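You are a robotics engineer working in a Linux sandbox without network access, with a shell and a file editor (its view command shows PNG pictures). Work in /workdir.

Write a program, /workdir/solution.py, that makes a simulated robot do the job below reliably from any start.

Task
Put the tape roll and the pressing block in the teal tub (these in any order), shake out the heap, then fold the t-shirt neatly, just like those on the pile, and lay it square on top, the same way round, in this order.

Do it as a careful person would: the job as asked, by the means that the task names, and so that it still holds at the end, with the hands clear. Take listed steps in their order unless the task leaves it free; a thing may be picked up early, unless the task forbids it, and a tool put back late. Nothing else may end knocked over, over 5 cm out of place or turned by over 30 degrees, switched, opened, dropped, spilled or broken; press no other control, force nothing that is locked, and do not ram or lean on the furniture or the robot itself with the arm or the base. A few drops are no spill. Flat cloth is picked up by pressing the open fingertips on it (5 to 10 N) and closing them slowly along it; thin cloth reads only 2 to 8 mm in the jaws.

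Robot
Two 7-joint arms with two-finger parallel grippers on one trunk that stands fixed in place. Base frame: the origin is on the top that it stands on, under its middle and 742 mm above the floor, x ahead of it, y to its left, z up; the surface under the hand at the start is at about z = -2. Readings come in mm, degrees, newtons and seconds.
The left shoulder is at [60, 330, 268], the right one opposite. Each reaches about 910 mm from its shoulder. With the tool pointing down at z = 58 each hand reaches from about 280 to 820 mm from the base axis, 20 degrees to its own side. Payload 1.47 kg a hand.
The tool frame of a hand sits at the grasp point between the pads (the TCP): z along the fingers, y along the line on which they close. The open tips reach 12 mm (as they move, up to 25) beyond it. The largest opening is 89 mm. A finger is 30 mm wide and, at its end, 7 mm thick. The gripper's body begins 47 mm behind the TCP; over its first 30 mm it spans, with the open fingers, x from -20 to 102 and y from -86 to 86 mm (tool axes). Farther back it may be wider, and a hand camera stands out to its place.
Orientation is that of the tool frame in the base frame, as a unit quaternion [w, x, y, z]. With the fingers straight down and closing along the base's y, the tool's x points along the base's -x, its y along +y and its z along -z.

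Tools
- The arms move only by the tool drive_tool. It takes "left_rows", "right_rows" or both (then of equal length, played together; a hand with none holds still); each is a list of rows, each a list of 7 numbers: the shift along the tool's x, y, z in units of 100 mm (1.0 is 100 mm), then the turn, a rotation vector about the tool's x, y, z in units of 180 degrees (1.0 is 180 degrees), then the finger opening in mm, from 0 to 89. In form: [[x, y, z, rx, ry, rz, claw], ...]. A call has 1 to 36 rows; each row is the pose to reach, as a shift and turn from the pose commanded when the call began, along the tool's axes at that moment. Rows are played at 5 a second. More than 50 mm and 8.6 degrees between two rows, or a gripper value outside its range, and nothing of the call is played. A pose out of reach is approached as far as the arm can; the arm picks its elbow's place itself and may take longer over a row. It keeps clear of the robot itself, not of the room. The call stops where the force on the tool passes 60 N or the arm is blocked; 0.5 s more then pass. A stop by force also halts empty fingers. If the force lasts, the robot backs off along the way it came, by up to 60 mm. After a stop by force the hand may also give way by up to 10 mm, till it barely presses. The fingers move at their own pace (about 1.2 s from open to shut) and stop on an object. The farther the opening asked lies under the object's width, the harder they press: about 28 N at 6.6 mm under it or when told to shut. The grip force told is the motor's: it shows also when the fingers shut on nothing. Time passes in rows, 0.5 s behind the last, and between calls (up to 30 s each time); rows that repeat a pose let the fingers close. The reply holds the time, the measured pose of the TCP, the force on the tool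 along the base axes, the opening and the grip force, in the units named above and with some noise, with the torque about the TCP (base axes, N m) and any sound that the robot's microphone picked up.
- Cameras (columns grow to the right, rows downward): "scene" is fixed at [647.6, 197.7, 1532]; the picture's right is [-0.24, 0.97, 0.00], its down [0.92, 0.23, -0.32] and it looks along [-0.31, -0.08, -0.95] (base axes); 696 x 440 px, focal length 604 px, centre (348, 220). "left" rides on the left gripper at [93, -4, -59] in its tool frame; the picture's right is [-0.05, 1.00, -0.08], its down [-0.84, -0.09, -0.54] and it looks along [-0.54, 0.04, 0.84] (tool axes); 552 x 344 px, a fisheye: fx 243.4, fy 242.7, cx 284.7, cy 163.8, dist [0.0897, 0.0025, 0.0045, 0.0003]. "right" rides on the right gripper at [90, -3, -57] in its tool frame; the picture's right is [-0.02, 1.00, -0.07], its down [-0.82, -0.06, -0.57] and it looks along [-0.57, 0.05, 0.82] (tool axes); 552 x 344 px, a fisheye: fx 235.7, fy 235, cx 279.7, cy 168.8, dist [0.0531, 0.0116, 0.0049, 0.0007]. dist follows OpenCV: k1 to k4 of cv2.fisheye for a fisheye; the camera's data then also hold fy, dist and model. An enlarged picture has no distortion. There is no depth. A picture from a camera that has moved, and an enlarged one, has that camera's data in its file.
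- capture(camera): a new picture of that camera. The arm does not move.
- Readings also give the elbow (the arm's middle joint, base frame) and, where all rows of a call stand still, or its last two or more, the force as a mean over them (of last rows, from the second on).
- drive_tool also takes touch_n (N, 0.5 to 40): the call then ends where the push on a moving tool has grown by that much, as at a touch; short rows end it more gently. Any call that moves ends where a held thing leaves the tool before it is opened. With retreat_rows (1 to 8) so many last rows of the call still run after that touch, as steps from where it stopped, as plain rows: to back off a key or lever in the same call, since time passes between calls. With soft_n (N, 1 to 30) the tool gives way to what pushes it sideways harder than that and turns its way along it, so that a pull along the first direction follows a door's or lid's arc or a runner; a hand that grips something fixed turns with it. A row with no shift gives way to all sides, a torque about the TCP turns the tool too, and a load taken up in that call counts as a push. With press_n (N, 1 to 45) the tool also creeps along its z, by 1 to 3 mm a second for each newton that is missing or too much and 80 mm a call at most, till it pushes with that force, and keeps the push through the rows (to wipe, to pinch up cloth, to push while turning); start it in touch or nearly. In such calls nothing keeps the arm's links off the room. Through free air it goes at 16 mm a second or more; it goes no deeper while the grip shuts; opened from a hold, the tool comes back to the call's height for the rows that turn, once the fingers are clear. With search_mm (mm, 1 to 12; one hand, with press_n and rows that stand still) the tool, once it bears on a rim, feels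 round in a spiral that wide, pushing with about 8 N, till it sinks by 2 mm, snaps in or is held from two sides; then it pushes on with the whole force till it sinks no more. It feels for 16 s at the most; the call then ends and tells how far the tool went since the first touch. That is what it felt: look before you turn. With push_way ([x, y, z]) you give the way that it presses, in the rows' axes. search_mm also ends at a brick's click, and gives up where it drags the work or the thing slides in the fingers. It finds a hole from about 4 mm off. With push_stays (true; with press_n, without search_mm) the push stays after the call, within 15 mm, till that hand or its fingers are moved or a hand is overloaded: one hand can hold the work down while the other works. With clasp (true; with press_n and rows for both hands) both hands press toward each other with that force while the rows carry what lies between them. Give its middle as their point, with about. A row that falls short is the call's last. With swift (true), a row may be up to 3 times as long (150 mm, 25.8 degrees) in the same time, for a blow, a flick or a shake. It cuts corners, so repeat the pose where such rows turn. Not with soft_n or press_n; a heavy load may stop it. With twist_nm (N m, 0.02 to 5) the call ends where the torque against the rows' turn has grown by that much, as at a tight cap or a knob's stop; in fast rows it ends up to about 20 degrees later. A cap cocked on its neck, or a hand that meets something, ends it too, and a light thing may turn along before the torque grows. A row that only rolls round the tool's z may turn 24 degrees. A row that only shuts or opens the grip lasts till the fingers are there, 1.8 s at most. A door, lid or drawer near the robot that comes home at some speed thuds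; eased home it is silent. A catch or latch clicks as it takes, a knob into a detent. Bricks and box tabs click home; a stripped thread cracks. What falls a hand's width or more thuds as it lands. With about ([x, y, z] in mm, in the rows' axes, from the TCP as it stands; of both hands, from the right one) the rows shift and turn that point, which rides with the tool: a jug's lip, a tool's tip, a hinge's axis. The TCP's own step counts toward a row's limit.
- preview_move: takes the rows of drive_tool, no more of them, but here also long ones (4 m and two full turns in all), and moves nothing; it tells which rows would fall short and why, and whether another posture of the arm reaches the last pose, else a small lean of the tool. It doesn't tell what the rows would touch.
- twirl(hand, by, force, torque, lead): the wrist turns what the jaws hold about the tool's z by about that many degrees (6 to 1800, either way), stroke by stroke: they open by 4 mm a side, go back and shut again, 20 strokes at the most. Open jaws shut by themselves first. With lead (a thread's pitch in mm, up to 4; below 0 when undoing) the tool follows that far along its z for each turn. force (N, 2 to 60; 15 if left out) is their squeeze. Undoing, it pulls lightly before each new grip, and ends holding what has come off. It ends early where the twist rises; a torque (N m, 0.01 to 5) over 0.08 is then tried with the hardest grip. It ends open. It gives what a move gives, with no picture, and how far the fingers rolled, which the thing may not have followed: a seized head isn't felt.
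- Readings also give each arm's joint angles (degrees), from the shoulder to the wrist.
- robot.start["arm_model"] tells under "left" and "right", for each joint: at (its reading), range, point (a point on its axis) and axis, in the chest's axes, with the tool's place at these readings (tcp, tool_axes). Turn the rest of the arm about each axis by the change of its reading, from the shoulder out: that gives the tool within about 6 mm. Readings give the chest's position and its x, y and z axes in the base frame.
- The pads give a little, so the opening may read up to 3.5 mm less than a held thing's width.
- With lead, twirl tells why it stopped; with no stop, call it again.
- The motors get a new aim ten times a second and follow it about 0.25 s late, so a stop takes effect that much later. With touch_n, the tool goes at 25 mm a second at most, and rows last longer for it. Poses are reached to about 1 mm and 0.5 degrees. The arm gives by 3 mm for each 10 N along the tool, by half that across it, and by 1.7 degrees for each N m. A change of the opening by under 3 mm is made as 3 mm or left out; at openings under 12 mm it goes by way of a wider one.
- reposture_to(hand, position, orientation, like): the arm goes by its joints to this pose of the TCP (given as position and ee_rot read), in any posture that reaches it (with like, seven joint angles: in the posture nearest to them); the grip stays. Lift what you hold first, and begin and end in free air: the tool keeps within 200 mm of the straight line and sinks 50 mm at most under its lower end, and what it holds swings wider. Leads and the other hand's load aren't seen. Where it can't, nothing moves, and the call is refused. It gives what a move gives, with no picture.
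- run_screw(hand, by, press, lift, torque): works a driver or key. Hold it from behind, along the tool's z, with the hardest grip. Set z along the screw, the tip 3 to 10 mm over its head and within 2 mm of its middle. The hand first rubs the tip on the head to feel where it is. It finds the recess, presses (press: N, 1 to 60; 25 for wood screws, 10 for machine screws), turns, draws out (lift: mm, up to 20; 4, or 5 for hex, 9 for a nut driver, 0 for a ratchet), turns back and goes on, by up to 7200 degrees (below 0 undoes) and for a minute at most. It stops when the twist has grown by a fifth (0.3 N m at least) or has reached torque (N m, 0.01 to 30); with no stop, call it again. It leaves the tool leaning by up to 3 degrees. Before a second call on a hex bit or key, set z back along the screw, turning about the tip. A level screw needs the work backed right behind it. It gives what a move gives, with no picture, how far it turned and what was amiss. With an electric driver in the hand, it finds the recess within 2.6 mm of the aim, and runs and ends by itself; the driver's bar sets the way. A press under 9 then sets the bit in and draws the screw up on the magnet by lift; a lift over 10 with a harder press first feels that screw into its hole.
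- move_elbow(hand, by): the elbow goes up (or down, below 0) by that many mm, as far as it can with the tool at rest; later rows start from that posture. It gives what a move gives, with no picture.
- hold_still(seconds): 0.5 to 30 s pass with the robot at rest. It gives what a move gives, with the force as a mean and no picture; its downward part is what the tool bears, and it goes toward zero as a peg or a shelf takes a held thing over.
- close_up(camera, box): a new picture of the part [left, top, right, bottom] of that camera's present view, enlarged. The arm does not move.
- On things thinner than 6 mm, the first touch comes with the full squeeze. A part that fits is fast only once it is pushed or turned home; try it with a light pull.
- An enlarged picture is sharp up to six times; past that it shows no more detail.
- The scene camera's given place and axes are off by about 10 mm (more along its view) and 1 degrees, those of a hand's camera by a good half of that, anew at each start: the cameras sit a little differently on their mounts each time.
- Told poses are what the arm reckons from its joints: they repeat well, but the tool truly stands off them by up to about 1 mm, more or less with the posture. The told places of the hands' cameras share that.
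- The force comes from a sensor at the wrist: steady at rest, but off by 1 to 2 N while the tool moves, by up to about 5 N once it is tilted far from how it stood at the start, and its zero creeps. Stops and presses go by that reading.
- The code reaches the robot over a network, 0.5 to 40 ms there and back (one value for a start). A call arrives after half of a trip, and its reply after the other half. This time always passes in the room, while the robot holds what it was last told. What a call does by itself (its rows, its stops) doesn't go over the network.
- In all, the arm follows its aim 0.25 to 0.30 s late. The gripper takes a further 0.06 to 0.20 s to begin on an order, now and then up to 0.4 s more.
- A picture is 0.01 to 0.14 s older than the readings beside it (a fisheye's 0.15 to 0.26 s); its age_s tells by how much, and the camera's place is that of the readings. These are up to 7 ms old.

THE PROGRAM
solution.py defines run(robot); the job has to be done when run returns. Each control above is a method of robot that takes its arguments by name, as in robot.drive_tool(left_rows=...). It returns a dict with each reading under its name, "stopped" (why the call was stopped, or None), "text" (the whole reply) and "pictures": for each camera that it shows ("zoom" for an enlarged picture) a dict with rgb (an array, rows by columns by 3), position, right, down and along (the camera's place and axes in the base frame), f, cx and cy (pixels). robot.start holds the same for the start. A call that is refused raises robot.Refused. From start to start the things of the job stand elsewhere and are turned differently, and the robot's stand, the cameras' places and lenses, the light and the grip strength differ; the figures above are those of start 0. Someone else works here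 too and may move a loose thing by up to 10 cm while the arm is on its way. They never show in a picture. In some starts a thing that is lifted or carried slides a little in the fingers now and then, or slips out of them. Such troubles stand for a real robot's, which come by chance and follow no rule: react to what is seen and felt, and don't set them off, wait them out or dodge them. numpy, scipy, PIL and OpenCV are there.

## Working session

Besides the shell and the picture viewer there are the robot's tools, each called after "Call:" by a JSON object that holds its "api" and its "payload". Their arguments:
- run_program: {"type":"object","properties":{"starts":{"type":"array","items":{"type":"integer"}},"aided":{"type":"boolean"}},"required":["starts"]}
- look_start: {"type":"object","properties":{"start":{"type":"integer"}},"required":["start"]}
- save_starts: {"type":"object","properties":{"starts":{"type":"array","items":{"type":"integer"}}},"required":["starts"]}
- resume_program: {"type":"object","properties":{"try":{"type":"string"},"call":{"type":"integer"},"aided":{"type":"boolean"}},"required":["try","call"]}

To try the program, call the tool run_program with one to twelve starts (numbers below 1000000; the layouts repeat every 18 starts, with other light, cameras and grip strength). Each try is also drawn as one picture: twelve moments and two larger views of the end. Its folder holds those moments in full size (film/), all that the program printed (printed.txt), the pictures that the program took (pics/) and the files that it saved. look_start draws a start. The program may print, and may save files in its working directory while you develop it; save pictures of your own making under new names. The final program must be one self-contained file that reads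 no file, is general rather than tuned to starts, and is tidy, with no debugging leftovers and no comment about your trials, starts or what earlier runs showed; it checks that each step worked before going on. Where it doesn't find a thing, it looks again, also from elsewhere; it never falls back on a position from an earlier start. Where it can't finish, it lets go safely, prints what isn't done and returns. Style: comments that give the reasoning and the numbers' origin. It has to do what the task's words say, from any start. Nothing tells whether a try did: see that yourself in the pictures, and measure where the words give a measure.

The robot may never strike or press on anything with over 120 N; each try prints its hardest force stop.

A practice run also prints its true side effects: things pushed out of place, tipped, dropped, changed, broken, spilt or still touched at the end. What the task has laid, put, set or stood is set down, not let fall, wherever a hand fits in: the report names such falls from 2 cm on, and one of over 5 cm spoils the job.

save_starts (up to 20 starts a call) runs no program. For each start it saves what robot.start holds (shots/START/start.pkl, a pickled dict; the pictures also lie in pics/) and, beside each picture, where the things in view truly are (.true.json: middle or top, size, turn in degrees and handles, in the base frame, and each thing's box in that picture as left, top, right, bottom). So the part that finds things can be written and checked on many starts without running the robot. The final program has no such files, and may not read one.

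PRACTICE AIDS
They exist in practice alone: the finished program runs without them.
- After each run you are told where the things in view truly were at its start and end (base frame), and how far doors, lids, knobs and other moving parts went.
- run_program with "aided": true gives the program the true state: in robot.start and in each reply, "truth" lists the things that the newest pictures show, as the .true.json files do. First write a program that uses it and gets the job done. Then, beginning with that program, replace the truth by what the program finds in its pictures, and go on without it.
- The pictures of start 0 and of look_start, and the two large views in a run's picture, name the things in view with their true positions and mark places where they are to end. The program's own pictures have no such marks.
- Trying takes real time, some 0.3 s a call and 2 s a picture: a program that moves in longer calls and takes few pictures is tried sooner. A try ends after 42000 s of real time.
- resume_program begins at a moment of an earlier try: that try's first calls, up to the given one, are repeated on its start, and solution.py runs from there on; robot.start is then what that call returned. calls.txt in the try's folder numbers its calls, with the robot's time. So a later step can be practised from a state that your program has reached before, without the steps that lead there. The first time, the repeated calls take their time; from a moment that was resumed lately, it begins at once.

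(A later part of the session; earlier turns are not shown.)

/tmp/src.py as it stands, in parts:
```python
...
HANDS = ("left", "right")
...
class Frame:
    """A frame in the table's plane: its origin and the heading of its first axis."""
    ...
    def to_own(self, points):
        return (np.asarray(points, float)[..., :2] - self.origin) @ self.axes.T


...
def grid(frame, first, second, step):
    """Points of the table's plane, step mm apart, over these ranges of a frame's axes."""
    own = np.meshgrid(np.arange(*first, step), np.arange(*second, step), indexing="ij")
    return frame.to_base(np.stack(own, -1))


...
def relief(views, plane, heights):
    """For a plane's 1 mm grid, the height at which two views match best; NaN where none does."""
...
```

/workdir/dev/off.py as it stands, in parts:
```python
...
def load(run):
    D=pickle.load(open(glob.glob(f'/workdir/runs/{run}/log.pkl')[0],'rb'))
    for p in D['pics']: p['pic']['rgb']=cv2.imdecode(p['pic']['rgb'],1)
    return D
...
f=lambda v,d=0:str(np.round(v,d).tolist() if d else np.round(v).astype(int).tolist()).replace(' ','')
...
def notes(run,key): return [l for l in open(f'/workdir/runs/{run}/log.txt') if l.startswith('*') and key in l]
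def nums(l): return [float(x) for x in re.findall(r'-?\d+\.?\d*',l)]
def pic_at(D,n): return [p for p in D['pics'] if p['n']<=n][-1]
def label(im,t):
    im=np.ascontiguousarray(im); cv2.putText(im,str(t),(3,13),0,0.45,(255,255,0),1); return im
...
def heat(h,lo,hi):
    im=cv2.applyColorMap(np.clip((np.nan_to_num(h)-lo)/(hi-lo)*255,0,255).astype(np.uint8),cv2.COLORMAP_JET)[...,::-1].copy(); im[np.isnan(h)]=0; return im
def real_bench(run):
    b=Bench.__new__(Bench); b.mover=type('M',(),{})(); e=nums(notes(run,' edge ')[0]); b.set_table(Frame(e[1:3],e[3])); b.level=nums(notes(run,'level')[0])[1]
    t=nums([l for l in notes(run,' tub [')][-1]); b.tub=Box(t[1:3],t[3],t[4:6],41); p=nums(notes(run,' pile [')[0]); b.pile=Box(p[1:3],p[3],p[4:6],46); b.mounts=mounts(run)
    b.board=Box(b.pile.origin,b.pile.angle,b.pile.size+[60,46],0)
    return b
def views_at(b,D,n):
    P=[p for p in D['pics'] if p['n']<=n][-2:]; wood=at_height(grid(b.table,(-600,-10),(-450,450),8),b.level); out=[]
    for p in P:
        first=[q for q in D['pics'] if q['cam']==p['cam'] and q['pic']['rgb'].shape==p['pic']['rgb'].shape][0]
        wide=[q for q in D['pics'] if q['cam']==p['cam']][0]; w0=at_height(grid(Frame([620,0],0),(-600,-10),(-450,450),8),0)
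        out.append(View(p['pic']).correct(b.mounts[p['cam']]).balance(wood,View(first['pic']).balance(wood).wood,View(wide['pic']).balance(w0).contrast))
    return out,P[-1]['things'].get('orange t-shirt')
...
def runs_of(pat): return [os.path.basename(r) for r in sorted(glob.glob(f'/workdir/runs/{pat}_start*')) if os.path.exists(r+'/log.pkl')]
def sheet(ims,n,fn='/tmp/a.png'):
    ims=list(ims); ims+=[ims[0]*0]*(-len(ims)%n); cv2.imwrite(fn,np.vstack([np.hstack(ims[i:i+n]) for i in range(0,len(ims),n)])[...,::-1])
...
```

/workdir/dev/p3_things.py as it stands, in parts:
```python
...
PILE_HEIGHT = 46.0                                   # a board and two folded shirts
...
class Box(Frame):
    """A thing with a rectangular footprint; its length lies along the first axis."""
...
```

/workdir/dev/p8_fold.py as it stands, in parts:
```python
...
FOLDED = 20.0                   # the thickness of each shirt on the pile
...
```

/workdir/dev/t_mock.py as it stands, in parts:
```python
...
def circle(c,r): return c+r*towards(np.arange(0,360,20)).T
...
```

View /tmp/a.png

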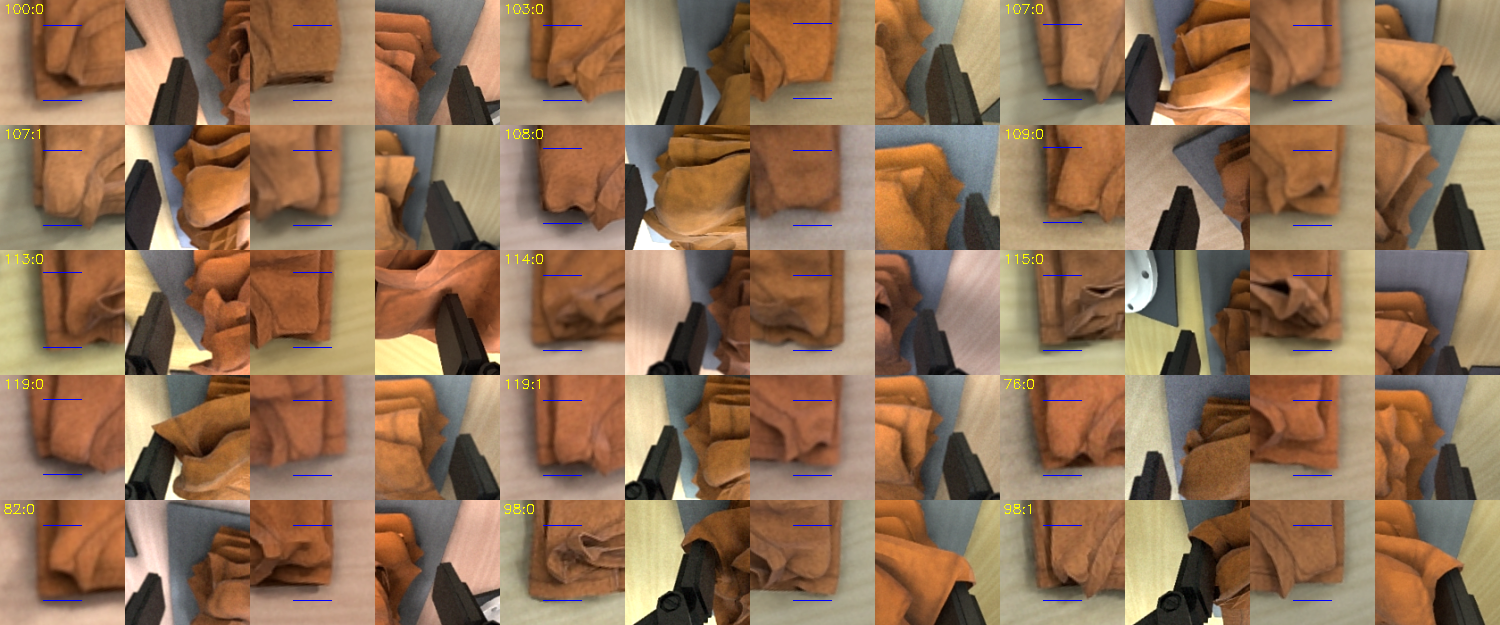

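```bash
cd /workdir/dev; cat p1_motion.py | sed -n 1,130p; cat > hk2.py <<'E'
from off import *
for run in runs_of(sys.argv[1]):
    D=pickle.load(open(f'/workdir/runs/{run}/log.pkl','rb')); b=real_bench(run); L=notes(run,'STAGE')
    for i,l in enumerate(L):
        if 'STAGE packet' not in l or i+1>=len(L) or 'stacked' not in L[i+1]: continue
        n=nums(l); C=[c for j,c in enumerate(D['calls']) if j>=n[0] and 'pinch' in c[1] and c[0]=='drive_tool' and 'press_n' in c[2]][0]
        B=[c for j,c in enumerate(D['calls']) if j<n[0] and 'fold_side' in c[1] and 'press_n' in c[2]][-2:]
        print(run[9:],*[f"{h[0]} z{C[3][h+'_position'][2]-b.level:.1f} thin{np.mean([c[3][h+'_position'][2] for c in B])-b.level:.1f} w{C[3][h+'_gripper_width']} F{C[3][h+'_contact_force'][2]:.0f} g{C[3][h+'_grasp_force']:.0f}" for h in HANDS],'beyond',nums(L[i+1])[1])
E
python3 hk2.py 022; python3 hk2.py 021
```

```text
# ---------------------------------------------------------------- motion
#
# A hand's state is [x, y, z, yaw, lean_x, lean_y, opening].  At yaw 0 the jaws
# close along y and the camera is on the robot's side; the lean is the way that
# the fingers point off the vertical, in degrees.

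FINGERS_DOWN = Rotation.from_matrix(np.diag([-1.0, 1.0, -1.0]))
ROW_MM, ROW_DEGREES, CALL_ROWS = 46.0, 7.6, 36    # a little under drive_tool's limits
OPEN = 89.0
TIP = 24.0              # nearly shut fingers end this far beyond the TCP
CLEAR = 75.0            # fingertips this high pass over the tub and the pile
PAUSE = {}              # a leg of one still row, as pictures are up to 0.26 s old
ELBOW_RADIUS = 95.0     # the elbow's housing round the joint's point, and some air
SIDE_WALL_Y = 640.0     # the table's left end, and the wall on it, is never nearer


def tool_rotation(state):
    lean = Rotation.from_rotvec([state[5], -state[4], 0.0], degrees=True)
    return lean * Rotation.from_euler("z", state[3], degrees=True) * FINGERS_DOWN


def to(xy=None, z=None, yaw=None, lean=None, grip=None):
    """A goal for one hand; what is left out (NaN) stays as it is."""
    goal = np.full(7, np.nan)
    for part, value in ((slice(0, 2), xy), (2, z), (3, yaw), (slice(4, 6), lean), (6, grip)):
        if value is not None:
            goal[part] = value
    return goal


def ways(goals):
    """The orders in which hands can go to their goals, each as a list of legs."""
    in_turn = [{h: goal} for h, goal in goals.items()]
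    return [[goals], in_turn, in_turn[::-1]] if len(goals) > 1 else [[goals]]


def hand_spheres(tcp, tool, opening):
    """Centres and radii that cover a hand's fingers, knuckles, body and camera."""
    finger, knuckle = opening / 2 + 3, opening / 4 + 34
    spheres = np.array([[0, finger, 0, 18], [0, -finger, 0, 18], [0, knuckle, -60, 30],
                        [0, -knuckle, -60, 30], [0, 0, -115, 50], [0, 0, -180, 48],
                        [95, 0, -62, 26], [65, 0, -115, 24]], float)
    return tcp + spheres[:, :3] @ tool.T, spheres[:, 3]


class Arm:
    """One arm's kinematics, to foresee where a path takes the elbow."""

    def __init__(self, model, chest):
        self.zero = np.radians(model["at"])
        self.limits = np.radians(model["range"]) + np.radians([2.0, -2.0])
        self.points = np.array(model["point"]) + chest
        self.axes = np.array([unit(a) for a in model["axis"]])
        self.tcp = np.array(model["tcp"]) + chest
        self.tool = Rotation.from_matrix(np.array(model["tool_axes"]).T).as_matrix()

    def forward(self, joints):
        """TCP, tool axes, and each joint's point and axis."""
        turns = Rotation.from_rotvec(self.axes * (joints - self.zero)[:, None]).as_matrix()
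        turn, shift, points, axes = np.eye(3), np.zeros(3), [], []
        for point, axis, own_turn in zip(self.points, self.axes, turns):
            points.append(turn @ point + shift)
            axes.append(turn @ axis)
            turn = turn @ own_turn
            shift = points[-1] - turn @ point
        return turn @ self.tcp + shift, turn @ self.tool, np.array(points), np.array(axes)

    def follow(self, joints, state, rounds=6):
        """The joints after a step to state by the least joint motion, as the robot does it."""
        goal = tool_rotation(state).as_matrix()
        for _ in range(rounds):
            tcp, tool, points, axes = self.forward(joints)
            jacobian = np.vstack([np.cross(axes, tcp - points).T / 1000, axes.T])
            error = np.r_[(state[:3] - tcp) / 1000, Rotation.from_matrix(goal @ tool.T).as_rotvec()]
            if np.abs(error).max() < 5e-4:
                break
            step = jacobian.T @ np.linalg.solve(jacobian @ jacobian.T + 1e-5 * np.eye(6), error)
            joints = np.clip(joints + step, *self.limits.T)
        return joints

    def posture(self, state):
        """The joints for a state, with the elbow about upright and the wrist free to roll inward."""
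        joints = np.radians([55, -10, 0, 115, 0, 75, -125])     # so, over the table's middle at yaw 0
        start = np.r_[self.forward(joints)[0], np.zeros(4)]
        for share in np.linspace(0, 1, 6):
            aim = start + (state - start) * share
            aim[3] = heading(aim[:2] - self.points[0][:2]) - heading(start[:2] - self.points[0][:2])
            joints = self.follow(joints, aim)
        _, tool, _, axes = self.forward(joints)
        joints[6] -= np.radians(state[3] - aim[3]) * np.sign(axes[6] @ tool[:, 2])
        return joints

    def lean(self, tips, room):
        """The least lean, along the line from the shoulder, that leaves the arm at ease.

        At ease, it is neither folded up nor stretched out, and the elbow goes
        back by room at the most.  The lengths are those of the arm's model.
        """
        upper, fore, hand, offset = 298.0, 351.0, 247.0 + TIP, 76.0
        out, leans = tips - self.points[0], np.radians(np.arange(-35, 46, 0.5))
        ahead = np.linalg.norm(out[:2]) - hand * np.sin(leans) - offset * np.cos(leans)
        above = out[2] + hand * np.cos(leans) - offset * np.sin(leans)
        span = np.hypot(ahead, above)
        bend = np.arccos(np.clip((upper ** 2 + span ** 2 - fore ** 2) / (2 * upper * span), -1, 1))
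        back = -upper * np.cos(np.arctan2(above, ahead) + bend)
        strain = np.maximum([170 - span, span - 620, 110 - ahead, back - 160,
                             back * max(unit(out[:2])[0], 0.85) - room], 0).sum(0)
        return unit(out[:2]) * np.degrees(leans[np.argmin(strain + np.abs(leans))])

    def spheres(self, joints, opening):
        """Centres and radii that cover the hand, then the arm down to its base."""
        tcp, tool, points, _ = self.forward(joints)
        hand, radii = hand_spheres(tcp, tool, opening)
        shoulder, elbow, wrist = points[0], points[3], points[5]
        arm = [points[6], wrist, (2 * wrist + elbow) / 3, (wrist + 2 * elbow) / 3, elbow,
               (elbow + shoulder) / 2, shoulder, shoulder - [0, 0, 100], shoulder - [0, 0, 200]]
        return np.vstack([hand, arm]), np.r_[radii, 55, 80, 70, 70, 80, 70, 85, 85, 85]


class Mover:
    """Drives both hands along straight legs given in the base frame."""

    def __init__(self, robot):
        self.robot, self.reading = robot, robot.start
        self.back_wall = None
        self.obstacles = {}     # name: (footprint, z of its top)
        chest = np.array(robot.start["chest position"])
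        self.arms = {h: Arm(robot.start["arm_model"][h], chest) for h in HANDS}
        self.state = {h: np.r_[np.zeros(6), min(self.width(h), OPEN)] for h in HANDS}
        for hand in HANDS:
100 l z32.3 thin29.1 w6.5 F10 g18 r z33.0 thin27.0 w8.0 F10 g28 beyond 11.9
103 l z31.1 thin26.6 w6.0 F10 g14 r z31.8 thin27.1 w6.8 F9 g17 beyond 7.5
107 l z31.7 thin26.8 w6.8 F11 g21 r z32.4 thin27.6 w6.8 F8 g23 beyond 42.0
107 l z32.5 thin26.9 w10.1 F13 g11 r z33.2 thin27.0 w7.6 F9 g24 beyond 9.1
108 l z32.4 thin27.7 w7.3 F11 g19 r z33.5 thin27.6 w7.6 F14 g17 beyond 6.1
109 l z32.3 thin26.8 w6.0 F11 g14 r z32.7 thin28.1 w7.2 F10 g25 beyond 18.5
113 l z31.0 thin26.6 w8.8 F14 g23 r z31.6 thin27.6 w8.5 F14 g16 beyond 8.5
114 l z31.9 thin26.8 w8.1 F13 g14 r z32.3 thin27.6 w6.5 F12 g18 beyond 2.0
115 l z32.1 thin27.1 w8.3 F10 g13 r z34.3 thin28.2 w7.3 F9 g26 beyond 1.0
119 l z31.7 thin27.1 w7.2 F9 g26 r z33.1 thin27.9 w5.1 F9 g16 beyond 45.0
119 l z31.3 thin26.9 w6.3 F11 g20 r z32.7 thin27.9 w6.3 F9 g20 beyond 4.0
76 l z31.8 thin26.9 w9.3 F12 g26 r z33.2 thin27.5 w5.9 F10 g22 beyond 18.0
82 l z33.2 thin29.2 w8.7 F10 g22 r z33.6 thin26.9 w5.2 F8 g18 beyond 1.7
98 l z31.7 thin26.9 w8.4 F14 g18 r z34.4 thin27.8 w7.7 F11 g18 beyond 48.6
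98 l z31.8 thin26.9 w7.9 F11 g22 r z33.7 thin28.2 w6.5 F9 g21 beyond 46.4Traceback (most recent call last):
  File "/workdir/dev/hk2.py", line 3, in <module>
    D=pickle.load(open(f'/workdir/runs/{run}/log.pkl','rb')); b=real_bench(run); L=notes(run,'STAGE')
                                                                ~~~~~~~~~~^^^^^
  File "/workdir/dev/off.py", line 38, in real_bench
    t=nums([l for l in notes(run,' tub [')][-1]); b.tub=Box(t[1:3],t[3],t[4:6],41); p=nums(notes(run,' pile [')[0]); b.pile=Box(p[1:3],p[3],p[4:6],46); b.mounts=mounts(run)
                                                                                           ~~~~~~~~~~~~~~~~~~~~^^^
IndexError: list index out of range
```

```bash
cd /workdir/dev; cat stk.py; python3 stk.py 022; python3 - <<'E'
import pickle
D=pickle.load(open('/workdir/runs/022_start108/log.pkl','rb'))
p=[p for p in D['pics'] if p['n']<=319][-1]
print(p['things']['orange t-shirt']); print(p['things']['folded orange t-shirt'])
E
```

```text
from off import *
for b in sys.argv[1:]:
  for run in runs_of(b):
    L=open(f'/workdir/runs/{run}/log.txt').read().split('\n')
    for i,l in enumerate(L):
        if 'STAGE stacked' not in l: continue
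        C=[x for x in L[:i] if x.startswith('  #')]; j=max(k for k,x in enumerate(C) if 'release' in x)
        rt=[int(re.search(r'\|(\d+)',x).group(1)) for x in C[j-3:j+2]]; w=lambda x:','.join(re.findall(r' w([\d.]+)',x))
        pk=nums([x for x in L[:i] if 'STAGE packet' in x][-1])
        print(b,run[9:],w(C[j-3]),w(C[j-1]),f(np.diff(rt)[2:]),C[j+1].split()[2][6:],f(pk[4:6]+pk[7:9]),'->',f(nums(l)[1:5]))
022 100 6.0,7.2 56.0,57.5 [13,4] travel [217,186,-102,24] -> [12,-91,13,65]
022 103 5.3,6.0 55.3,55.9 [12,6] travel [213,193,-110,2] -> [8,-90,-17,53]
022 107 6.1,6.1 56.0,56.0 [15,16] travel [219,196,-95,-9] -> [42,-120,-26,49]
022 107 7.2,6.8 57.2,56.8 [14,4] travel [215,187,-95,10] -> [9,-101,2,57]
022 108 6.3,6.9 56.4,56.8 [12,4] travel [214,194,-88,-7] -> [6,-72,-6,48]
022 109 4.8,6.5 54.8,56.0 [9,4] travel [208,188,-85,-9] -> [18,-71,7,33]
022 113 8.5,7.9 58.3,58.0 [12,5] reach [210,192,-103,17] -> [8,-102,-8,68]
022 114 7.3,5.9 57.2,55.9 [11,5] travel [206,190,-93,10] -> [2,-92,-3,58]
022 115 6.8,6.5 56.7,56.4 [15,7] travel [204,179,-107,12] -> [1,-106,0,68]
022 119 6.9,5.1 65.1,63.6 [19,9] travel [212,186,-114,-7] -> [45,-128,4,54]
022 119 6.3,6.0 56.4,56.1 [11,4] travel [213,177,-101,7] -> [4,-75,-9,52]
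022 76 8.1,5.3 58.0,55.5 [13,6] travel [208,198,-97,8] -> [18,-83,-5,50]
022 82 7.2,6.4 64.7,64.1 [11,4] travel [210,182,-89,13] -> [2,-83,7,56]
022 98 7.2,6.5 57.1,56.4 [19,29] travel [208,184,-80,-1] -> [49,-122,19,16]
022 98 7.2,5.5 57.1,55.2 [21,32] travel [213,188,-90,-9] -> [46,-120,22,18]
{'name': 'orange t-shirt', 'centre': [388.0, 287.0, 58.0], 'corners': [[499.0, 213.0, 52.0], [462.0, 396.0, 60.0], [272.0, 363.0, 65.0], [307.0, 182.0, 46.0]], 'top_z': 81.0, 'own_corners': [[309.0, 231.0, 71.0], [286.0, 317.0, 59.0], [379.0, 257.0, 54.0], [382.0, 218.0, 54.0]], 'lies_open': 0.27, 'neck': [289.0, 271.0, 62.0]}
{'name': 'folded orange t-shirt', 'centre': [376.0, 289.0, 35.0], 'corners': [[499.0, 238.0, 36.0], [478.0, 376.0, 36.0], [275.0, 369.0, 42.0], [301.0, 185.0, 26.0]], 'top_z': 47.0}
```

```bash
cd /workdir/dev; cat p7_open.py; cat p4_bench.py
```

```text
# ---------------------------------------------------------------- shaking out

PATIENCE = 1900.0       # seconds; a round of shaking out, folding and stacking takes about 450


class Opener:
    """Turns the heap into a shirt that lies flat on its front."""

    def __init__(self, bench, handler):
        self.bench, self.mover, self.handler = bench, bench.mover, handler
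        self.gap = self.gap_width = self.place = None

    def measure_room(self):
        """The gap's frame lies on the front edge, halfway between the pile's board and the tub."""
        bench = self.bench
        sides = (bench.table.to_own(bench.see_pile().corners(15))[:, 1].min(),
                 bench.table.to_own(bench.tub.corners())[:, 1].max())
        self.gap = Frame(bench.table.to_base([0, np.mean(sides)]), bench.table.angle)
        self.gap_width = sides[0] - sides[1]
        self.place = self.choose_place()
        note('gap', self.gap.origin, np.array(sides), 'place', self.place.origin, self.place.angle)  #dev

    def choose_place(self):
        """Where the flat shirt, and the fingers that fold it, have most room."""
        bench, outline, best = self.bench, shirt_outline(), (-np.inf, None)
        body = np.clip(outline, [0, -HEM / 2], [LENGTH, HEM / 2])
        fingers = [[0, 160], [0, -160], [50, 160], [50, -160], [315, 190], [315, -190]]
        shoulders = np.array([arm.points[0][:2] for arm in self.mover.arms.values()])
        for x, y, angle in product(range(110, 260, 10), range(-120, 60, 10), range(-16, 13, 4)):
            place = Frame([x, y], angle)
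            cloth, trunk, spots = (place.to_base(points) for points in (outline, body, fingers))
            room = [5 - bench.table.to_own(cloth)[:, 0].max(), -place.to_own([0, 0])[0] - 115,
                    np.linalg.norm(spots[:, None] - shoulders, axis=2).min() - 155]
            for box, air in ((bench.board, 0), (bench.tub, 15)):
                room += [box.distance(trunk).min() - air, box.distance(spots).min() - air - 10,
                         box.distance(cloth).min() / 2 + 10]
            score = -np.exp(-np.array(room) / 15).sum() - 0.03 * abs(angle)
            if score > best[0]:
                best = (score, place)
        return best[1]

    def pick_up(self, cloth):
        """Pinch what sticks out of the heap most; there it is only a few layers thick."""
        bench, points, choices = self.bench, cloth.points, []
        room = np.minimum.reduce([bench.pile.distance(points) - 55, bench.tub.distance(points) - 45,
                                  points[:, 0] - 150, -bench.table.to_own(points)[:, 0] - 15])
        scores = np.linalg.norm(points - points.mean(0), axis=1) + 2 * np.minimum(room, 0)
        for rank in range(3):
            spot = cloth.corner(scores)
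            choices += [(25 * rank - 0.02 * SIDE[h] * spot[0][1], {h: spot}) for h in HANDS]
            scores = scores - 100 * (np.linalg.norm(points - spot[0], axis=1) < 60)
        self.handler.pinch(choices, HEAP)
        return next(iter(self.handler.yaw))

    def draw_onto_table(self, waypoint, watchers, nearest):
        """Draw the hands in, to x = nearest, and then up, until the shirt's far end lies on the table."""
        for _ in range(7):
            cloth = Cloth(self.bench, [self.bench.look(h) for h in watchers])
            overhang = self.gap.to_own(cloth.points)[:, 0].max() + 20
            if overhang < 0:
                return cloth
            back = np.clip(min(xy[0] for xy, _, _ in waypoint.values()) - nearest, 0, 15 + 1.5 * overhang)
            waypoint = {h: (xy - back * self.gap.axes[0], height + 15 + 1.5 * overhang - back, turn)
                        for h, (xy, height, turn) in waypoint.items()}
            self.handler.carry(waypoint)
        raise Trouble("the shirt still hangs over the table's edge")

    def take_lowest(self, holder, height):
        """Shake the shirt out from one hand; the other takes what hung lowest.

        Drawn in over the table's edge, the shirt stays taut, with that point at its end.
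        """
        bench, handler, picker, side = self.bench, self.handler, OTHER[holder], SIDE[holder]
        handler.yaw[holder] = side * 230
        middle = self.gap.to_base([-200, side * 20])
        handler.carry({holder: ((self.mover.tips(holder)[:2] + middle) / 2, 220, 0)}, {holder: (middle, 520, 0)})
        self.mover.take_posture(holder, self.mover.state[holder])
        handler.shake()
        inner = {holder: (self.gap.to_base([-290, 20 + side * 50]), height, 0)}
        handler.carry({holder: (self.gap.to_base([55, 0]), 420, 0)}, {holder: (self.gap.to_base([45, 0]), 220, 0)},
                      inner)
        self.mover.reach({picker: bench.over(picker, self.gap.to_base([-70, -side * 90]), 200, -side * 260, 55)})
        self.draw_onto_table(inner, [picker], 180)
        # As the holder comes down, the cloth lets it make room for the other hand.
        tips = self.mover.tips(holder)
        slack = 0.6 * (tips[2] - bench.level - 40)
        refuge = np.array([170, side * 110]) - tips[:2]
        handler.carry({holder: (tips[:2] + unit(refuge) * min(slack, np.linalg.norm(refuge)), 40, 0)})
        cloth, apex = Cloth(bench, [bench.look(picker)]), tips[:2] - 400 * self.gap.axes[0]
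        handler.pinch([(0, {picker: cloth.corner(np.linalg.norm(cloth.points - apex, axis=1))})], TAIL)

    def let_go(self, hand, goal):
        del self.handler.yaw[hand]
        self.mover.go({hand: to(grip=55)})
        goal[6] = 55
        self.mover.reach({hand: goal})

    def show_lower_edge(self):
        """Stretch and shake the shirt between both hands, and lay what hangs lowest on the table.

        Returns the cloth that lies there and the stretched span.
        """
        handler, gap = self.handler, self.gap
        handler.yaw = {h: SIDE[h] * 260 for h in HANDS}
        tips = {h: self.mover.tips(h) for h in HANDS}
        # The hands swing round each other, as they may stand one behind the other.
        halfway = Frame((tips["left"] + tips["right"]) / 2,
                        gap.angle + wrap(heading(tips["left"] - tips["right"]) - 90 - gap.angle) / 2)
        span = max(handler.span(), 260)
        handler.carry(abreast(halfway, 30, 260, span - 20), abreast(gap, -130, 370, span))
        span = handler.stretch()
        handler.shake()
        last = abreast(gap, -240, 160, min(span - 30, 410))
        handler.carry(abreast(gap, 30, 340, span - 20), abreast(gap, 10, 260, span - 20), last, step=40)
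        return self.draw_onto_table(last, HANDS, 240), span

    def shake_out(self, cloth):
        """From any heap to a shirt whose hem lies flat at the front.

        Two hand-overs to the lowest point end at a hem corner and the opposite
        sleeve.  Between them the free sleeve hangs lowest, nearer to the hem's
        hand, and once that hand has taken it, the hem hangs level.
        """
        bench, handler, gap = self.bench, self.handler, self.gap
        first = self.pick_up(cloth)
        self.take_lowest(first, 140)
        self.let_go(first, bench.aside(first)[first])
        self.take_lowest(OTHER[first], 250)
        hand = None
        for attempt in range(5):
            cloth, span = self.show_lower_edge()
            if cloth.hem() or attempt == 4:
                break
            ahead, across = gap.to_own(cloth.points).T
            if hand and span < DIAGONAL:    # or one hand would go to and fro between two corners
                ahead[SIDE[hand] * across > 0] -= 500
            tip = cloth.points[ahead.argmax()]
            hand = "left" if gap.to_own(tip)[1] > 0 else "right"
            note('lowest', tip, gap.to_own(tip))  #dev
            handler.carry(abreast(gap, -270, self.mover.tips(hand)[2] - 70, 280))
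            self.let_go(hand, bench.over(hand, tip + [0, SIDE[hand] * 70], 220))
            cloth = Cloth(bench, [bench.look(hand)])
            astray = np.maximum(np.linalg.norm(cloth.points - tip, axis=1) - 90, 0)
            handler.pinch([(0, {hand: cloth.corner(gap.to_own(cloth.points)[:, 0] - astray)})], TAIL)
        near = max(-330, 170 - gap.origin[0])
        handler.carry(abreast(gap, near + 20, 90, 270), abreast(gap, near, 35, min(270, self.gap_width - 90)), step=35)
        handler.release(-gap.axes[0])

    def take_hem(self, hem, frame, path):
        """Pinch both hem corners; returns the waypoints for a path (ahead, height) along a frame."""
        edge, length = hem
        # If the hem lies lengthways, the left hand takes its near end: turn_over counts on that.
        across = edge.axes[1] * np.sign(edge.axes[1] @ towards(self.gap.angle + 125))
        spots = {h: (edge.origin + SIDE[h] * (length / 2 - 16) * across, -edge.axes[0]) for h in HANDS}
        turn = wrap(frame.angle + 90 - heading(across))
        way = [abreast(frame, ahead, height, length - 28, turn) for ahead, height in path]
        if abs(turn) > 45:      # on straight lines, the hands would come too close in a wide turn
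            halfway = Frame((edge.origin + frame.to_base([path[0][0], 0])) / 2, frame.angle - turn / 2)
            way.insert(0, abreast(halfway, 0, path[0][1] / 2, length - 28, turn / 2))
        return self.handler.pinch([(0, spots)], EDGE, lambda held: way)

    def lay_flat(self, hem):
        """Shake the shirt by its hem and draw it in over the table's edge, which smooths it."""
        edge = -self.bench.table.to_own(self.place.origin)[0] / (self.place.axes[0] @ self.gap.axes[0])
        out = min(edge, LENGTH + 30) + 65
        way = self.take_hem(hem, self.place, [(280, 440), (out, 410), (out, 240), (out - 170, 120),
                                              (EDGE.bite + 55, 60), (EDGE.bite + 5, 8)])
        self.handler.carry(*way[:-5])
        self.handler.shake()
        self.handler.carry(*way[-5:], step=38)
        self.handler.release(-self.place.axes[0], EDGE.bite)

    def turn_over(self, hem):
        """Lay the hem lengthways, so that the hands can swap corners: that turns the shirt over."""
        across = Frame(self.gap.to_base([-190, 0]), self.gap.angle - 90)
        end = max(-130, 70 - self.gap_width / 2)
        self.handler.carry(*self.take_hem(hem, across, [(30, 440), (end + 210, 400), (end + 150, 130),
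                                                        (end + 50, 35), (end, 8)]), step=38)
        self.handler.release(-across.axes[0], EDGE.bite)

    def open_out(self):
        """Look and act until the shirt lies face down at its place; returns its frame."""
        self.measure_room()
        by_hem = 4      # steps by the hem since the last shaking out; so the heap is shaken first
        for _ in range(14):
            if self.mover.reading["time"] > PATIENCE:
                break
            try:
                cloth = self.bench.search(lambda views, *_: Cloth.seen(self.bench, views), "shirt", enlarged=True)
                hem, spread = cloth.hem(), cloth.spread()
                note('STAGE', by_hem, hem and (hem[0].origin.round(), round(hem[0].angle), round(hem[1])), bool(spread), cloth.shows_print)  #dev
                placed = spread and abs(wrap(spread.angle - self.place.angle)) < 15 \
                    and np.linalg.norm(spread.origin - self.place.origin) < 45
                by_hem += 1
                if placed and not cloth.shows_print:
                    return spread
                if hem is None or by_hem > 4:
                    by_hem = 0
                    self.shake_out(cloth)
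                elif placed:
                    self.turn_over(hem)
                else:
                    self.lay_flat(hem)
            except MISHAPS as trouble:
                print("Trying again to open out the shirt:", trouble)
                note('TROUBLE', trouble)  #dev
                self.put_down()
        raise Trouble("the shirt does not come to lie flat")

    def put_down(self):
        """Lower whatever cloth is still held onto the middle of the table, and let go."""
        handler, mover = self.handler, self.mover
        holding = [h for h in HANDS if mover.state[h][6] == 0 and mover.width(h) >= 1]
        handler.yaw = {h: mover.state[h][3] for h in holding[:1]}
        idle = [h for h in HANDS if h not in handler.yaw]
        mover.go({**{h: to(grip=min(mover.width(h) + 50, OPEN)) for h in idle}, "rows": 3})
        mover.go_home(idle)
        for hand in list(handler.yaw):
            mover.travel(self.bench.aside(OTHER[hand]))
            middle = self.gap.to_base([-200, 0])
            handler.yaw[hand] = mover.nearest_yaw(hand, middle, handler.yaw[hand])
            handler.carry({hand: (middle, 480, 0)}, {hand: (middle, 70, 0)})
            handler.release(self.gap.axes[0])


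# ---------------------------------------------------------------- the work place

TABLE_DEPTH = 780.0             # from the front edge to the wall behind the robot
FARTHEST_EDGE = 620.0           # with the robot's back at that wall: the safe guess to begin with
ZOOM_BOX = [130, 0, 430, 240]   # the part of a hand's picture that the fingers leave free


class Bench:
    """The table and what stands on it, as far as the cameras and a touch have told."""

    def __init__(self, robot):
        self.robot = robot
        self.mover = Mover(robot)
        self.set_table(Frame([FARTHEST_EDGE, 0], 0))
        self.mounts = {h: np.zeros(6) for h in HANDS}
        self.wood, self.contrast, self.level = {}, {}, 0.0
        self.tub = self.pile = self.board = None

    def set_table(self, table):
        self.table = table
        self.plane = grid(table, (-570, 30), (-560, 520), 2)
        self.mover.back_wall = Frame(table.to_base([-TABLE_DEPTH, 0]), table.angle)

    def lookouts(self):
        """Poses from which both hands see the table; the first looks straight down on it."""
        edge = self.table.origin[0]
        return [{h: to([edge - back, SIDE[h] * y], z, SIDE[h] * yaw, [ahead, SIDE[h] * out], OPEN)
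                 for h in HANDS}
                for back, y, z, yaw, ahead, out in ((180, 150, 430, 0, -20, 0),
                                                    (190, 230, 330, 90, 0, -12),
                                                    (160, 170, 300, 180, 10, 0),
                                                    (190, 200, 300, 265, 0, 0))]

    def look(self, hand, enlarged=False):
        if enlarged:
            picture = self.robot.close_up(camera=hand, box=ZOOM_BOX)["pictures"]["zoom"]
        else:
            picture = self.robot.capture(camera=hand)["pictures"][hand]
        wood = at_height(grid(self.table, (-600, -10), (-450, 450), 8), self.level)
        view = View(picture).correct(self.mounts[hand])
        view.balance(wood, self.wood.get((hand, enlarged)), self.contrast.get(hand))
        self.contrast.setdefault(hand, view.contrast)
        self.wood.setdefault((hand, enlarged), view.wood)
        return view

    def overview(self):
        """Sharp views of the table's middle, from above."""
        self.mover.travel(self.lookouts()[0])
        return [self.look(h, enlarged=True) for h in HANDS]

    def search(self, finder, what, enlarged=False):
        """What finder makes of the table, from the first lookout that shows it."""
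        for lookout in self.lookouts():
            self.mover.travel(lookout)
            found = finder([self.look(h, enlarged) for h in HANDS], self.plane, self.level)
            if found is not None:
                return found
        raise Trouble(f"the {what} is not to be seen")

    def over(self, hand, xy, height, yaw=None, grip=None, tilt=0.0):
        """The goal with the fingertips this high over the table."""
        return self.mover.tips_to(hand, xy, self.level + height, yaw, grip, tilt)

    def get_ready(self):
        """Take a safe posture, calibrate the cameras and feel for the table."""
        first = self.lookouts()[0]
        self.mover.go({"right": first["right"]})
        for hand in HANDS[::-1]:
            self.mover.take_posture(hand, first[hand])
        self.mover.travel(first)
        wide = {h: self.look(h) for h in HANDS}
        shots = []
        for lookout in self.lookouts():
            self.mover.travel(lookout)
            shots += [(h, self.look(h, enlarged=True)) for h in HANDS]
        self.mounts = mount_errors(shots, self.table)
        self.set_table(find_front_edge([view.correct(self.mounts[h]) for h, view in shots]))
        wide = [wide[h].correct(self.mounts[h]) for h in HANDS]
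        self.feel_table(wide)
        self.tub = find_tub(wide, self.plane, self.level) or self.search(find_tub, "tub")
        self.pile = find_pile(wide, self.plane, self.level) or self.search(find_pile, "pile")

    def feel_table(self, views):
        """Touch the middle of the largest bare patch that a hand reaches upright."""
        own = self.table.to_own(self.plane)
        taken = opened(np.abs(redness(views, self.plane, 15)) > BLOCK_RED, 2)
        room = ndimage.distance_transform_edt(~taken)
        room[(own[..., 0] > -45) | (self.plane[..., 0] < 280) | (np.abs(self.plane[..., 1]) > 200)] = 0
        spot = self.plane[np.unravel_index(room.argmax(), room.shape)]
        hand = "left" if spot[1] > -50 else "right"
        # The camera goes to the side that is away from the heap in the table's middle.
        yaw = SIDE[hand] * 170 + np.clip(wrap(heading(self.table.to_base([-230, -50]) - spot)
                                              - SIDE[hand] * 170), -100, 100)
        self.mover.travel({hand: self.over(hand, spot, 140, yaw, 0), **self.aside(OTHER[hand])})
        self.mover.go({hand: self.over(hand, spot, 25)})
        if not self.mover.go({hand: self.over(hand, spot, -20), "step": 1.5}, touch_n=3):
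            raise Trouble("the table is not where it should be")
        self.level = self.mover.place(hand)[2] - TIP
        note('level', self.level, self.mover.force(hand), self.robot.things['tape roll']['foot_top_z'][0] if self.robot.things else 0)  #dev

    def cloth(self, views, height=4):
        """Where on the plane's grid the loose shirt is: red that isn't pile or in the tub."""
        points, each = at_height(self.plane, self.level + height), []
        for view in views:
            tub, pile = (view.silhouette(box.solid(self.level, 8, 6)) for box in (self.tub, self.pile))
            each.append(view.sample(np.where(tub | pile, np.nan, view.red), points))
        on_table = self.table.to_own(self.plane)[..., 0] < 12
        return opened((np.fmin.reduce(each) > CLOTH_RED) & on_table, 1)

    def look_at_pile(self):
        """Two sharp views from above it; the hand leans so that its camera looks straight down."""
        views = []
        for yaw, ahead in ((260, -40), (260, 70)):
            side = towards(yaw + 180)
            above = self.pile.origin - 55 * side + [ahead, 0]
            self.mover.travel({"left": self.over("left", above, 330, yaw, OPEN, 20 * side), **self.aside("right")})
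            views.append(self.look("left", enlarged=True))
        return views

    def see_pile(self):
        """Measure the pile; from then on, no hand may come near it or the tub."""
        for _ in range(3):
            views = self.look_at_pile()
            pile = measure_pile(views, self.pile, self.level)
            if pile:
                note('pile', pile.origin, pile.angle, pile.size)  #dev
                self.pile, self.board = pile, measure_board(views, pile, self.level)
                self.mover.obstacles = {name: (box, self.level + box.height)
                                        for name, box in (("tub", self.tub), ("pile", pile))}
                return pile
            self.pile = self.search(find_pile, "pile")
        raise Trouble("the pile can't be made out")

    def aside(self, hand):
        """The goal that takes an idle hand out of the other's way."""
        place = [self.table.origin[0] - 170, SIDE[hand] * 340]
        return {hand: self.over(hand, place, 230, SIDE[hand] * 250, self.mover.state[hand][6])}
```

```bash
cd /workdir/dev; cat > tru.py <<'E'
from off import *
for bt in sys.argv[1:]:
  for run in runs_of(bt):
    L=notes(run,'STAGE stacked')
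    if not L: continue
    D=pickle.load(open(f'/workdir/runs/{run}/log.pkl','rb'))
    for l in L:
        n=nums(l); k=n[0]; p=nums([x for x in notes(run,' pile [') if nums(x)[0]<k][-1]); T=pic_at(D,k)['things']; s=T['orange t-shirt']
        P0=pic_at(D,p[0])['things']['folded orange t-shirt']; fr=Frame(p[1:3],p[3])
        c=fr.to_own(np.array(s['corners'])[:,:2]); q=fr.to_own(np.array(P0['corners'])[:,:2]); pk=nums([x for x in notes(run,'STAGE packet') if nums(x)[0]<k][-1])
        def e(c): a=np.sort(c[:,0]); b=np.sort(c[:,1]); return [a[0],a[1],a[2],a[3],b[0],b[3]]
        print(bt,run[9:],'shirt',f(e(c)),'c',f(fr.to_own(s['centre'][:2])),'n',f(fr.to_own(s['neck'][:2])),'pile c',f(fr.to_own(P0['centre'][:2])),f([q[:,0].min(),q[:,0].max()]),'h',round(s['top_z']-P0['top_z']),'seen',f(n[1:5]),'L',round(pk[-1]))
E
python3 tru.py 021 022
```

```text
021 102 shirt [-97,-85,95,112,-95,102] c [11,6] n [-95,-1] pile c [-1,1] [-90,113] h 34 seen [12,-101,-7,60] L 210
021 103 shirt [-141,-95,45,96,-86,139] c [-20,20] n [-122,11] pile c [0,1] [-90,114] h 35 seen [47,-127,6,50] L 209
021 103 shirt [-137,-102,64,88,-89,121] c [-19,15] n [-120,6] pile c [-1,1] [-90,115] h 47 seen [32,-125,3,56] L 207
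021 104 shirt [-98,-88,98,106,-95,96] c [11,1] n [-97,3] pile c [-4,2] [-92,111] h 33 seen [6,-99,-6,55] L 208
021 105 shirt [-93,-90,105,108,-97,93] c [15,-1] n [-97,-6] pile c [-1,1] [-90,113] h 31 seen [8,-104,-2,25] L 210
021 106 shirt [-86,-80,100,113,-92,94] c [14,0] n [-92,-18] pile c [1,1] [-88,116] h 36 seen [7,-101,-17,63] L 208
021 110 shirt [-95,-87,106,107,-105,91] c [12,-3] n [-91,-2] pile c [1,2] [-89,117] h 34 seen [13,-104,-14,53] L 204
021 93 shirt [-93,-76,89,119,-94,104] c [11,3] n [-94,-2] pile c [-2,1] [-118,112] h 44 seen [14,-95,-4,62] L 205
021 94 shirt [-91,-83,101,104,-100,85] c [11,-12] n [-83,4] pile c [1,2] [-89,117] h 38 seen [19,-98,-1,50] L 207
021 98 shirt [-82,-75,62,82,-139,89] c [24,-24] n [-94,-2] pile c [-1,0] [-91,115] h 49 seen [39,-77,4,48] L 209
021 99 shirt [-83,-78,101,102,-94,94] c [12,0] n [-86,-3] pile c [-2,1] [-92,112] h 41 seen [2,-103,-13,46] L 201
022 100 shirt [-92,-87,103,110,-106,86] c [13,-10] n [-91,18] pile c [1,3] [-89,115] h 38 seen [12,-91,13,65] L 207
022 103 shirt [-95,-79,99,106,-93,93] c [11,-4] n [-97,1] pile c [-1,1] [-90,113] h 38 seen [8,-90,-17,53] L 207
022 107 shirt [-148,-121,50,71,-117,74] c [-34,-28] n [-138,-10] pile c [-1,1] [-90,114] h 37 seen [42,-120,-26,49] L 212
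022 107 shirt [-101,-91,91,96,-94,88] c [5,-6] n [-91,7] pile c [-1,2] [-89,112] h 39 seen [9,-101,2,57] L 206
022 108 shirt [-95,-86,98,108,-95,95] c [9,-2] n [-91,-4] pile c [-3,1] [-91,112] h 34 seen [6,-72,-6,48] L 204
022 109 shirt [-97,-83,100,107,-108,80] c [12,-12] n [-91,-7] pile c [0,1] [-90,113] h 33 seen [18,-71,7,33] L 204
022 113 shirt [-87,-86,94,106,-89,93] c [7,-4] n [-92,0] pile c [-1,2] [-89,115] h 43 seen [8,-102,-8,68] L 201
022 114 shirt [-90,-83,96,100,-91,93] c [8,-4] n [-89,7] pile c [-2,2] [-91,113] h 34 seen [2,-92,-3,58] L 201
022 115 shirt [-97,-93,98,102,-91,85] c [8,-2] n [-79,-2] pile c [0,2] [-89,114] h 45 seen [1,-106,0,68] L 200
022 119 shirt [-153,-116,27,73,-79,136] c [-35,29] n [-139,9] pile c [-2,1] [-90,113] h 42 seen [45,-128,4,54] L 205
022 119 shirt [-98,-86,104,111,-91,90] c [13,-4] n [-85,0] pile c [-2,2] [-114,112] h 41 seen [4,-75,-9,52] L 203
022 76 shirt [-95,-77,98,109,-99,104] c [12,2] n [-80,3] pile c [-1,1] [-92,115] h 36 seen [18,-83,-5,50] L 205
022 82 shirt [-92,-71,100,109,-83,88] c [13,-5] n [-86,20] pile c [-1,1] [-89,114] h 39 seen [2,-83,7,56] L 203
022 98 shirt [-159,-156,27,30,-84,108] c [-68,8] n [-154,16] pile c [-1,0] [-91,115] h 33 seen [49,-122,19,16] L 201
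022 98 shirt [-166,-147,21,32,-76,120] c [-66,19] n [-159,10] pile c [-1,2] [-90,111] h 31 seen [46,-120,22,18] L 210
```

```bash
cd /workdir/dev; grep -n -A28 "^def relief" p*.py | cut -d- -f3- ; cat > tb.py <<'E'
from off import *
R=[];bare=[]
for run in runs_of('022')+['021_start103','021_start98']:
    D=load(run); b=real_bench(run)
    for l in notes(run,' pile [')+notes(run,'STAGE stacked'):
        k=int(nums(l)[0]); p=nums([x for x in notes(run,' pile [') if nums(x)[0]<=k][-1]); pile=Box(p[1:3],p[3],p[4:6],46); V,_=views_at(b,D,k); tp=b.level+PILE_HEIGHT
        t=relief(V,grid(pile,(-100,100),(-85,85),1.0),tp+np.arange(-10,70,2.0))-tp
        m=ndimage.uniform_filter((t>FOLDED/2)*1.0,50,mode='constant'); 
        if 'stacked' in l:
            i=np.unravel_index(ndimage.gaussian_filter(m,8,mode='constant').argmax(),m.shape); im=heat(t,-10,50); cv2.circle(im,i[::-1],5,(255,255,255),-1); R.append(label(im[::-1,::-1],f'{run[9:]} {m.max():.2f}'))
        else:
            bare.append(round(m.max(),2))
            if m.max()>0.15: R.append(label(heat(t,-10,50)[::-1,::-1],f'bare {run[9:]} {m.max():.2f}'))
print(bare); sheet(R,8)
E
python3 tb.py | sed 's/np.float64//g'
```

```text
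p2_view.py:136:def relief(views, plane, heights):
    """For a plane's 1 mm grid, the height at which two views match best; NaN where none does."""
    greys, matches = [view.log.mean(-1) for view in views], []

    def blur(image, size=7):
        return cv2.GaussianBlur(image, (0, 0), size)

    for z in heights:
        a, b = (view.sample(grey, at_height(plane, z)) for view, grey in zip(views, greys))
        a, b = blur(a, 1) - blur(a, 4), blur(b, 1) - blur(b, 4)
        matches.append(np.nan_to_num(blur(a * b) / np.sqrt(blur(a * a) * blur(b * b) + 1e-12)))
    return np.where(np.max(matches, 0) > 0.7, heights[np.argmax(matches, 0)], np.nan)


[(0.31), (0.15), (0.14), (0.13), (0.05), (0.2), (0.14), (0.13), (0.15), (0.14), (0.15), (0.14), (0.02), (0.03), (0.0), (0.06), (0.0), (0.0), (0.32), (0.16), (0.01), (0.17), (0.44), (0.45), (0.39), (0.42), (0.29), (0.18), (0.15), (0.16), (0.33), (0.25), (0.19), (0.12), (1.0), (0.13), (0.11), (0.17), (0.15), (0.13), (0.34), (0.15), (0.2), (0.26)]
```

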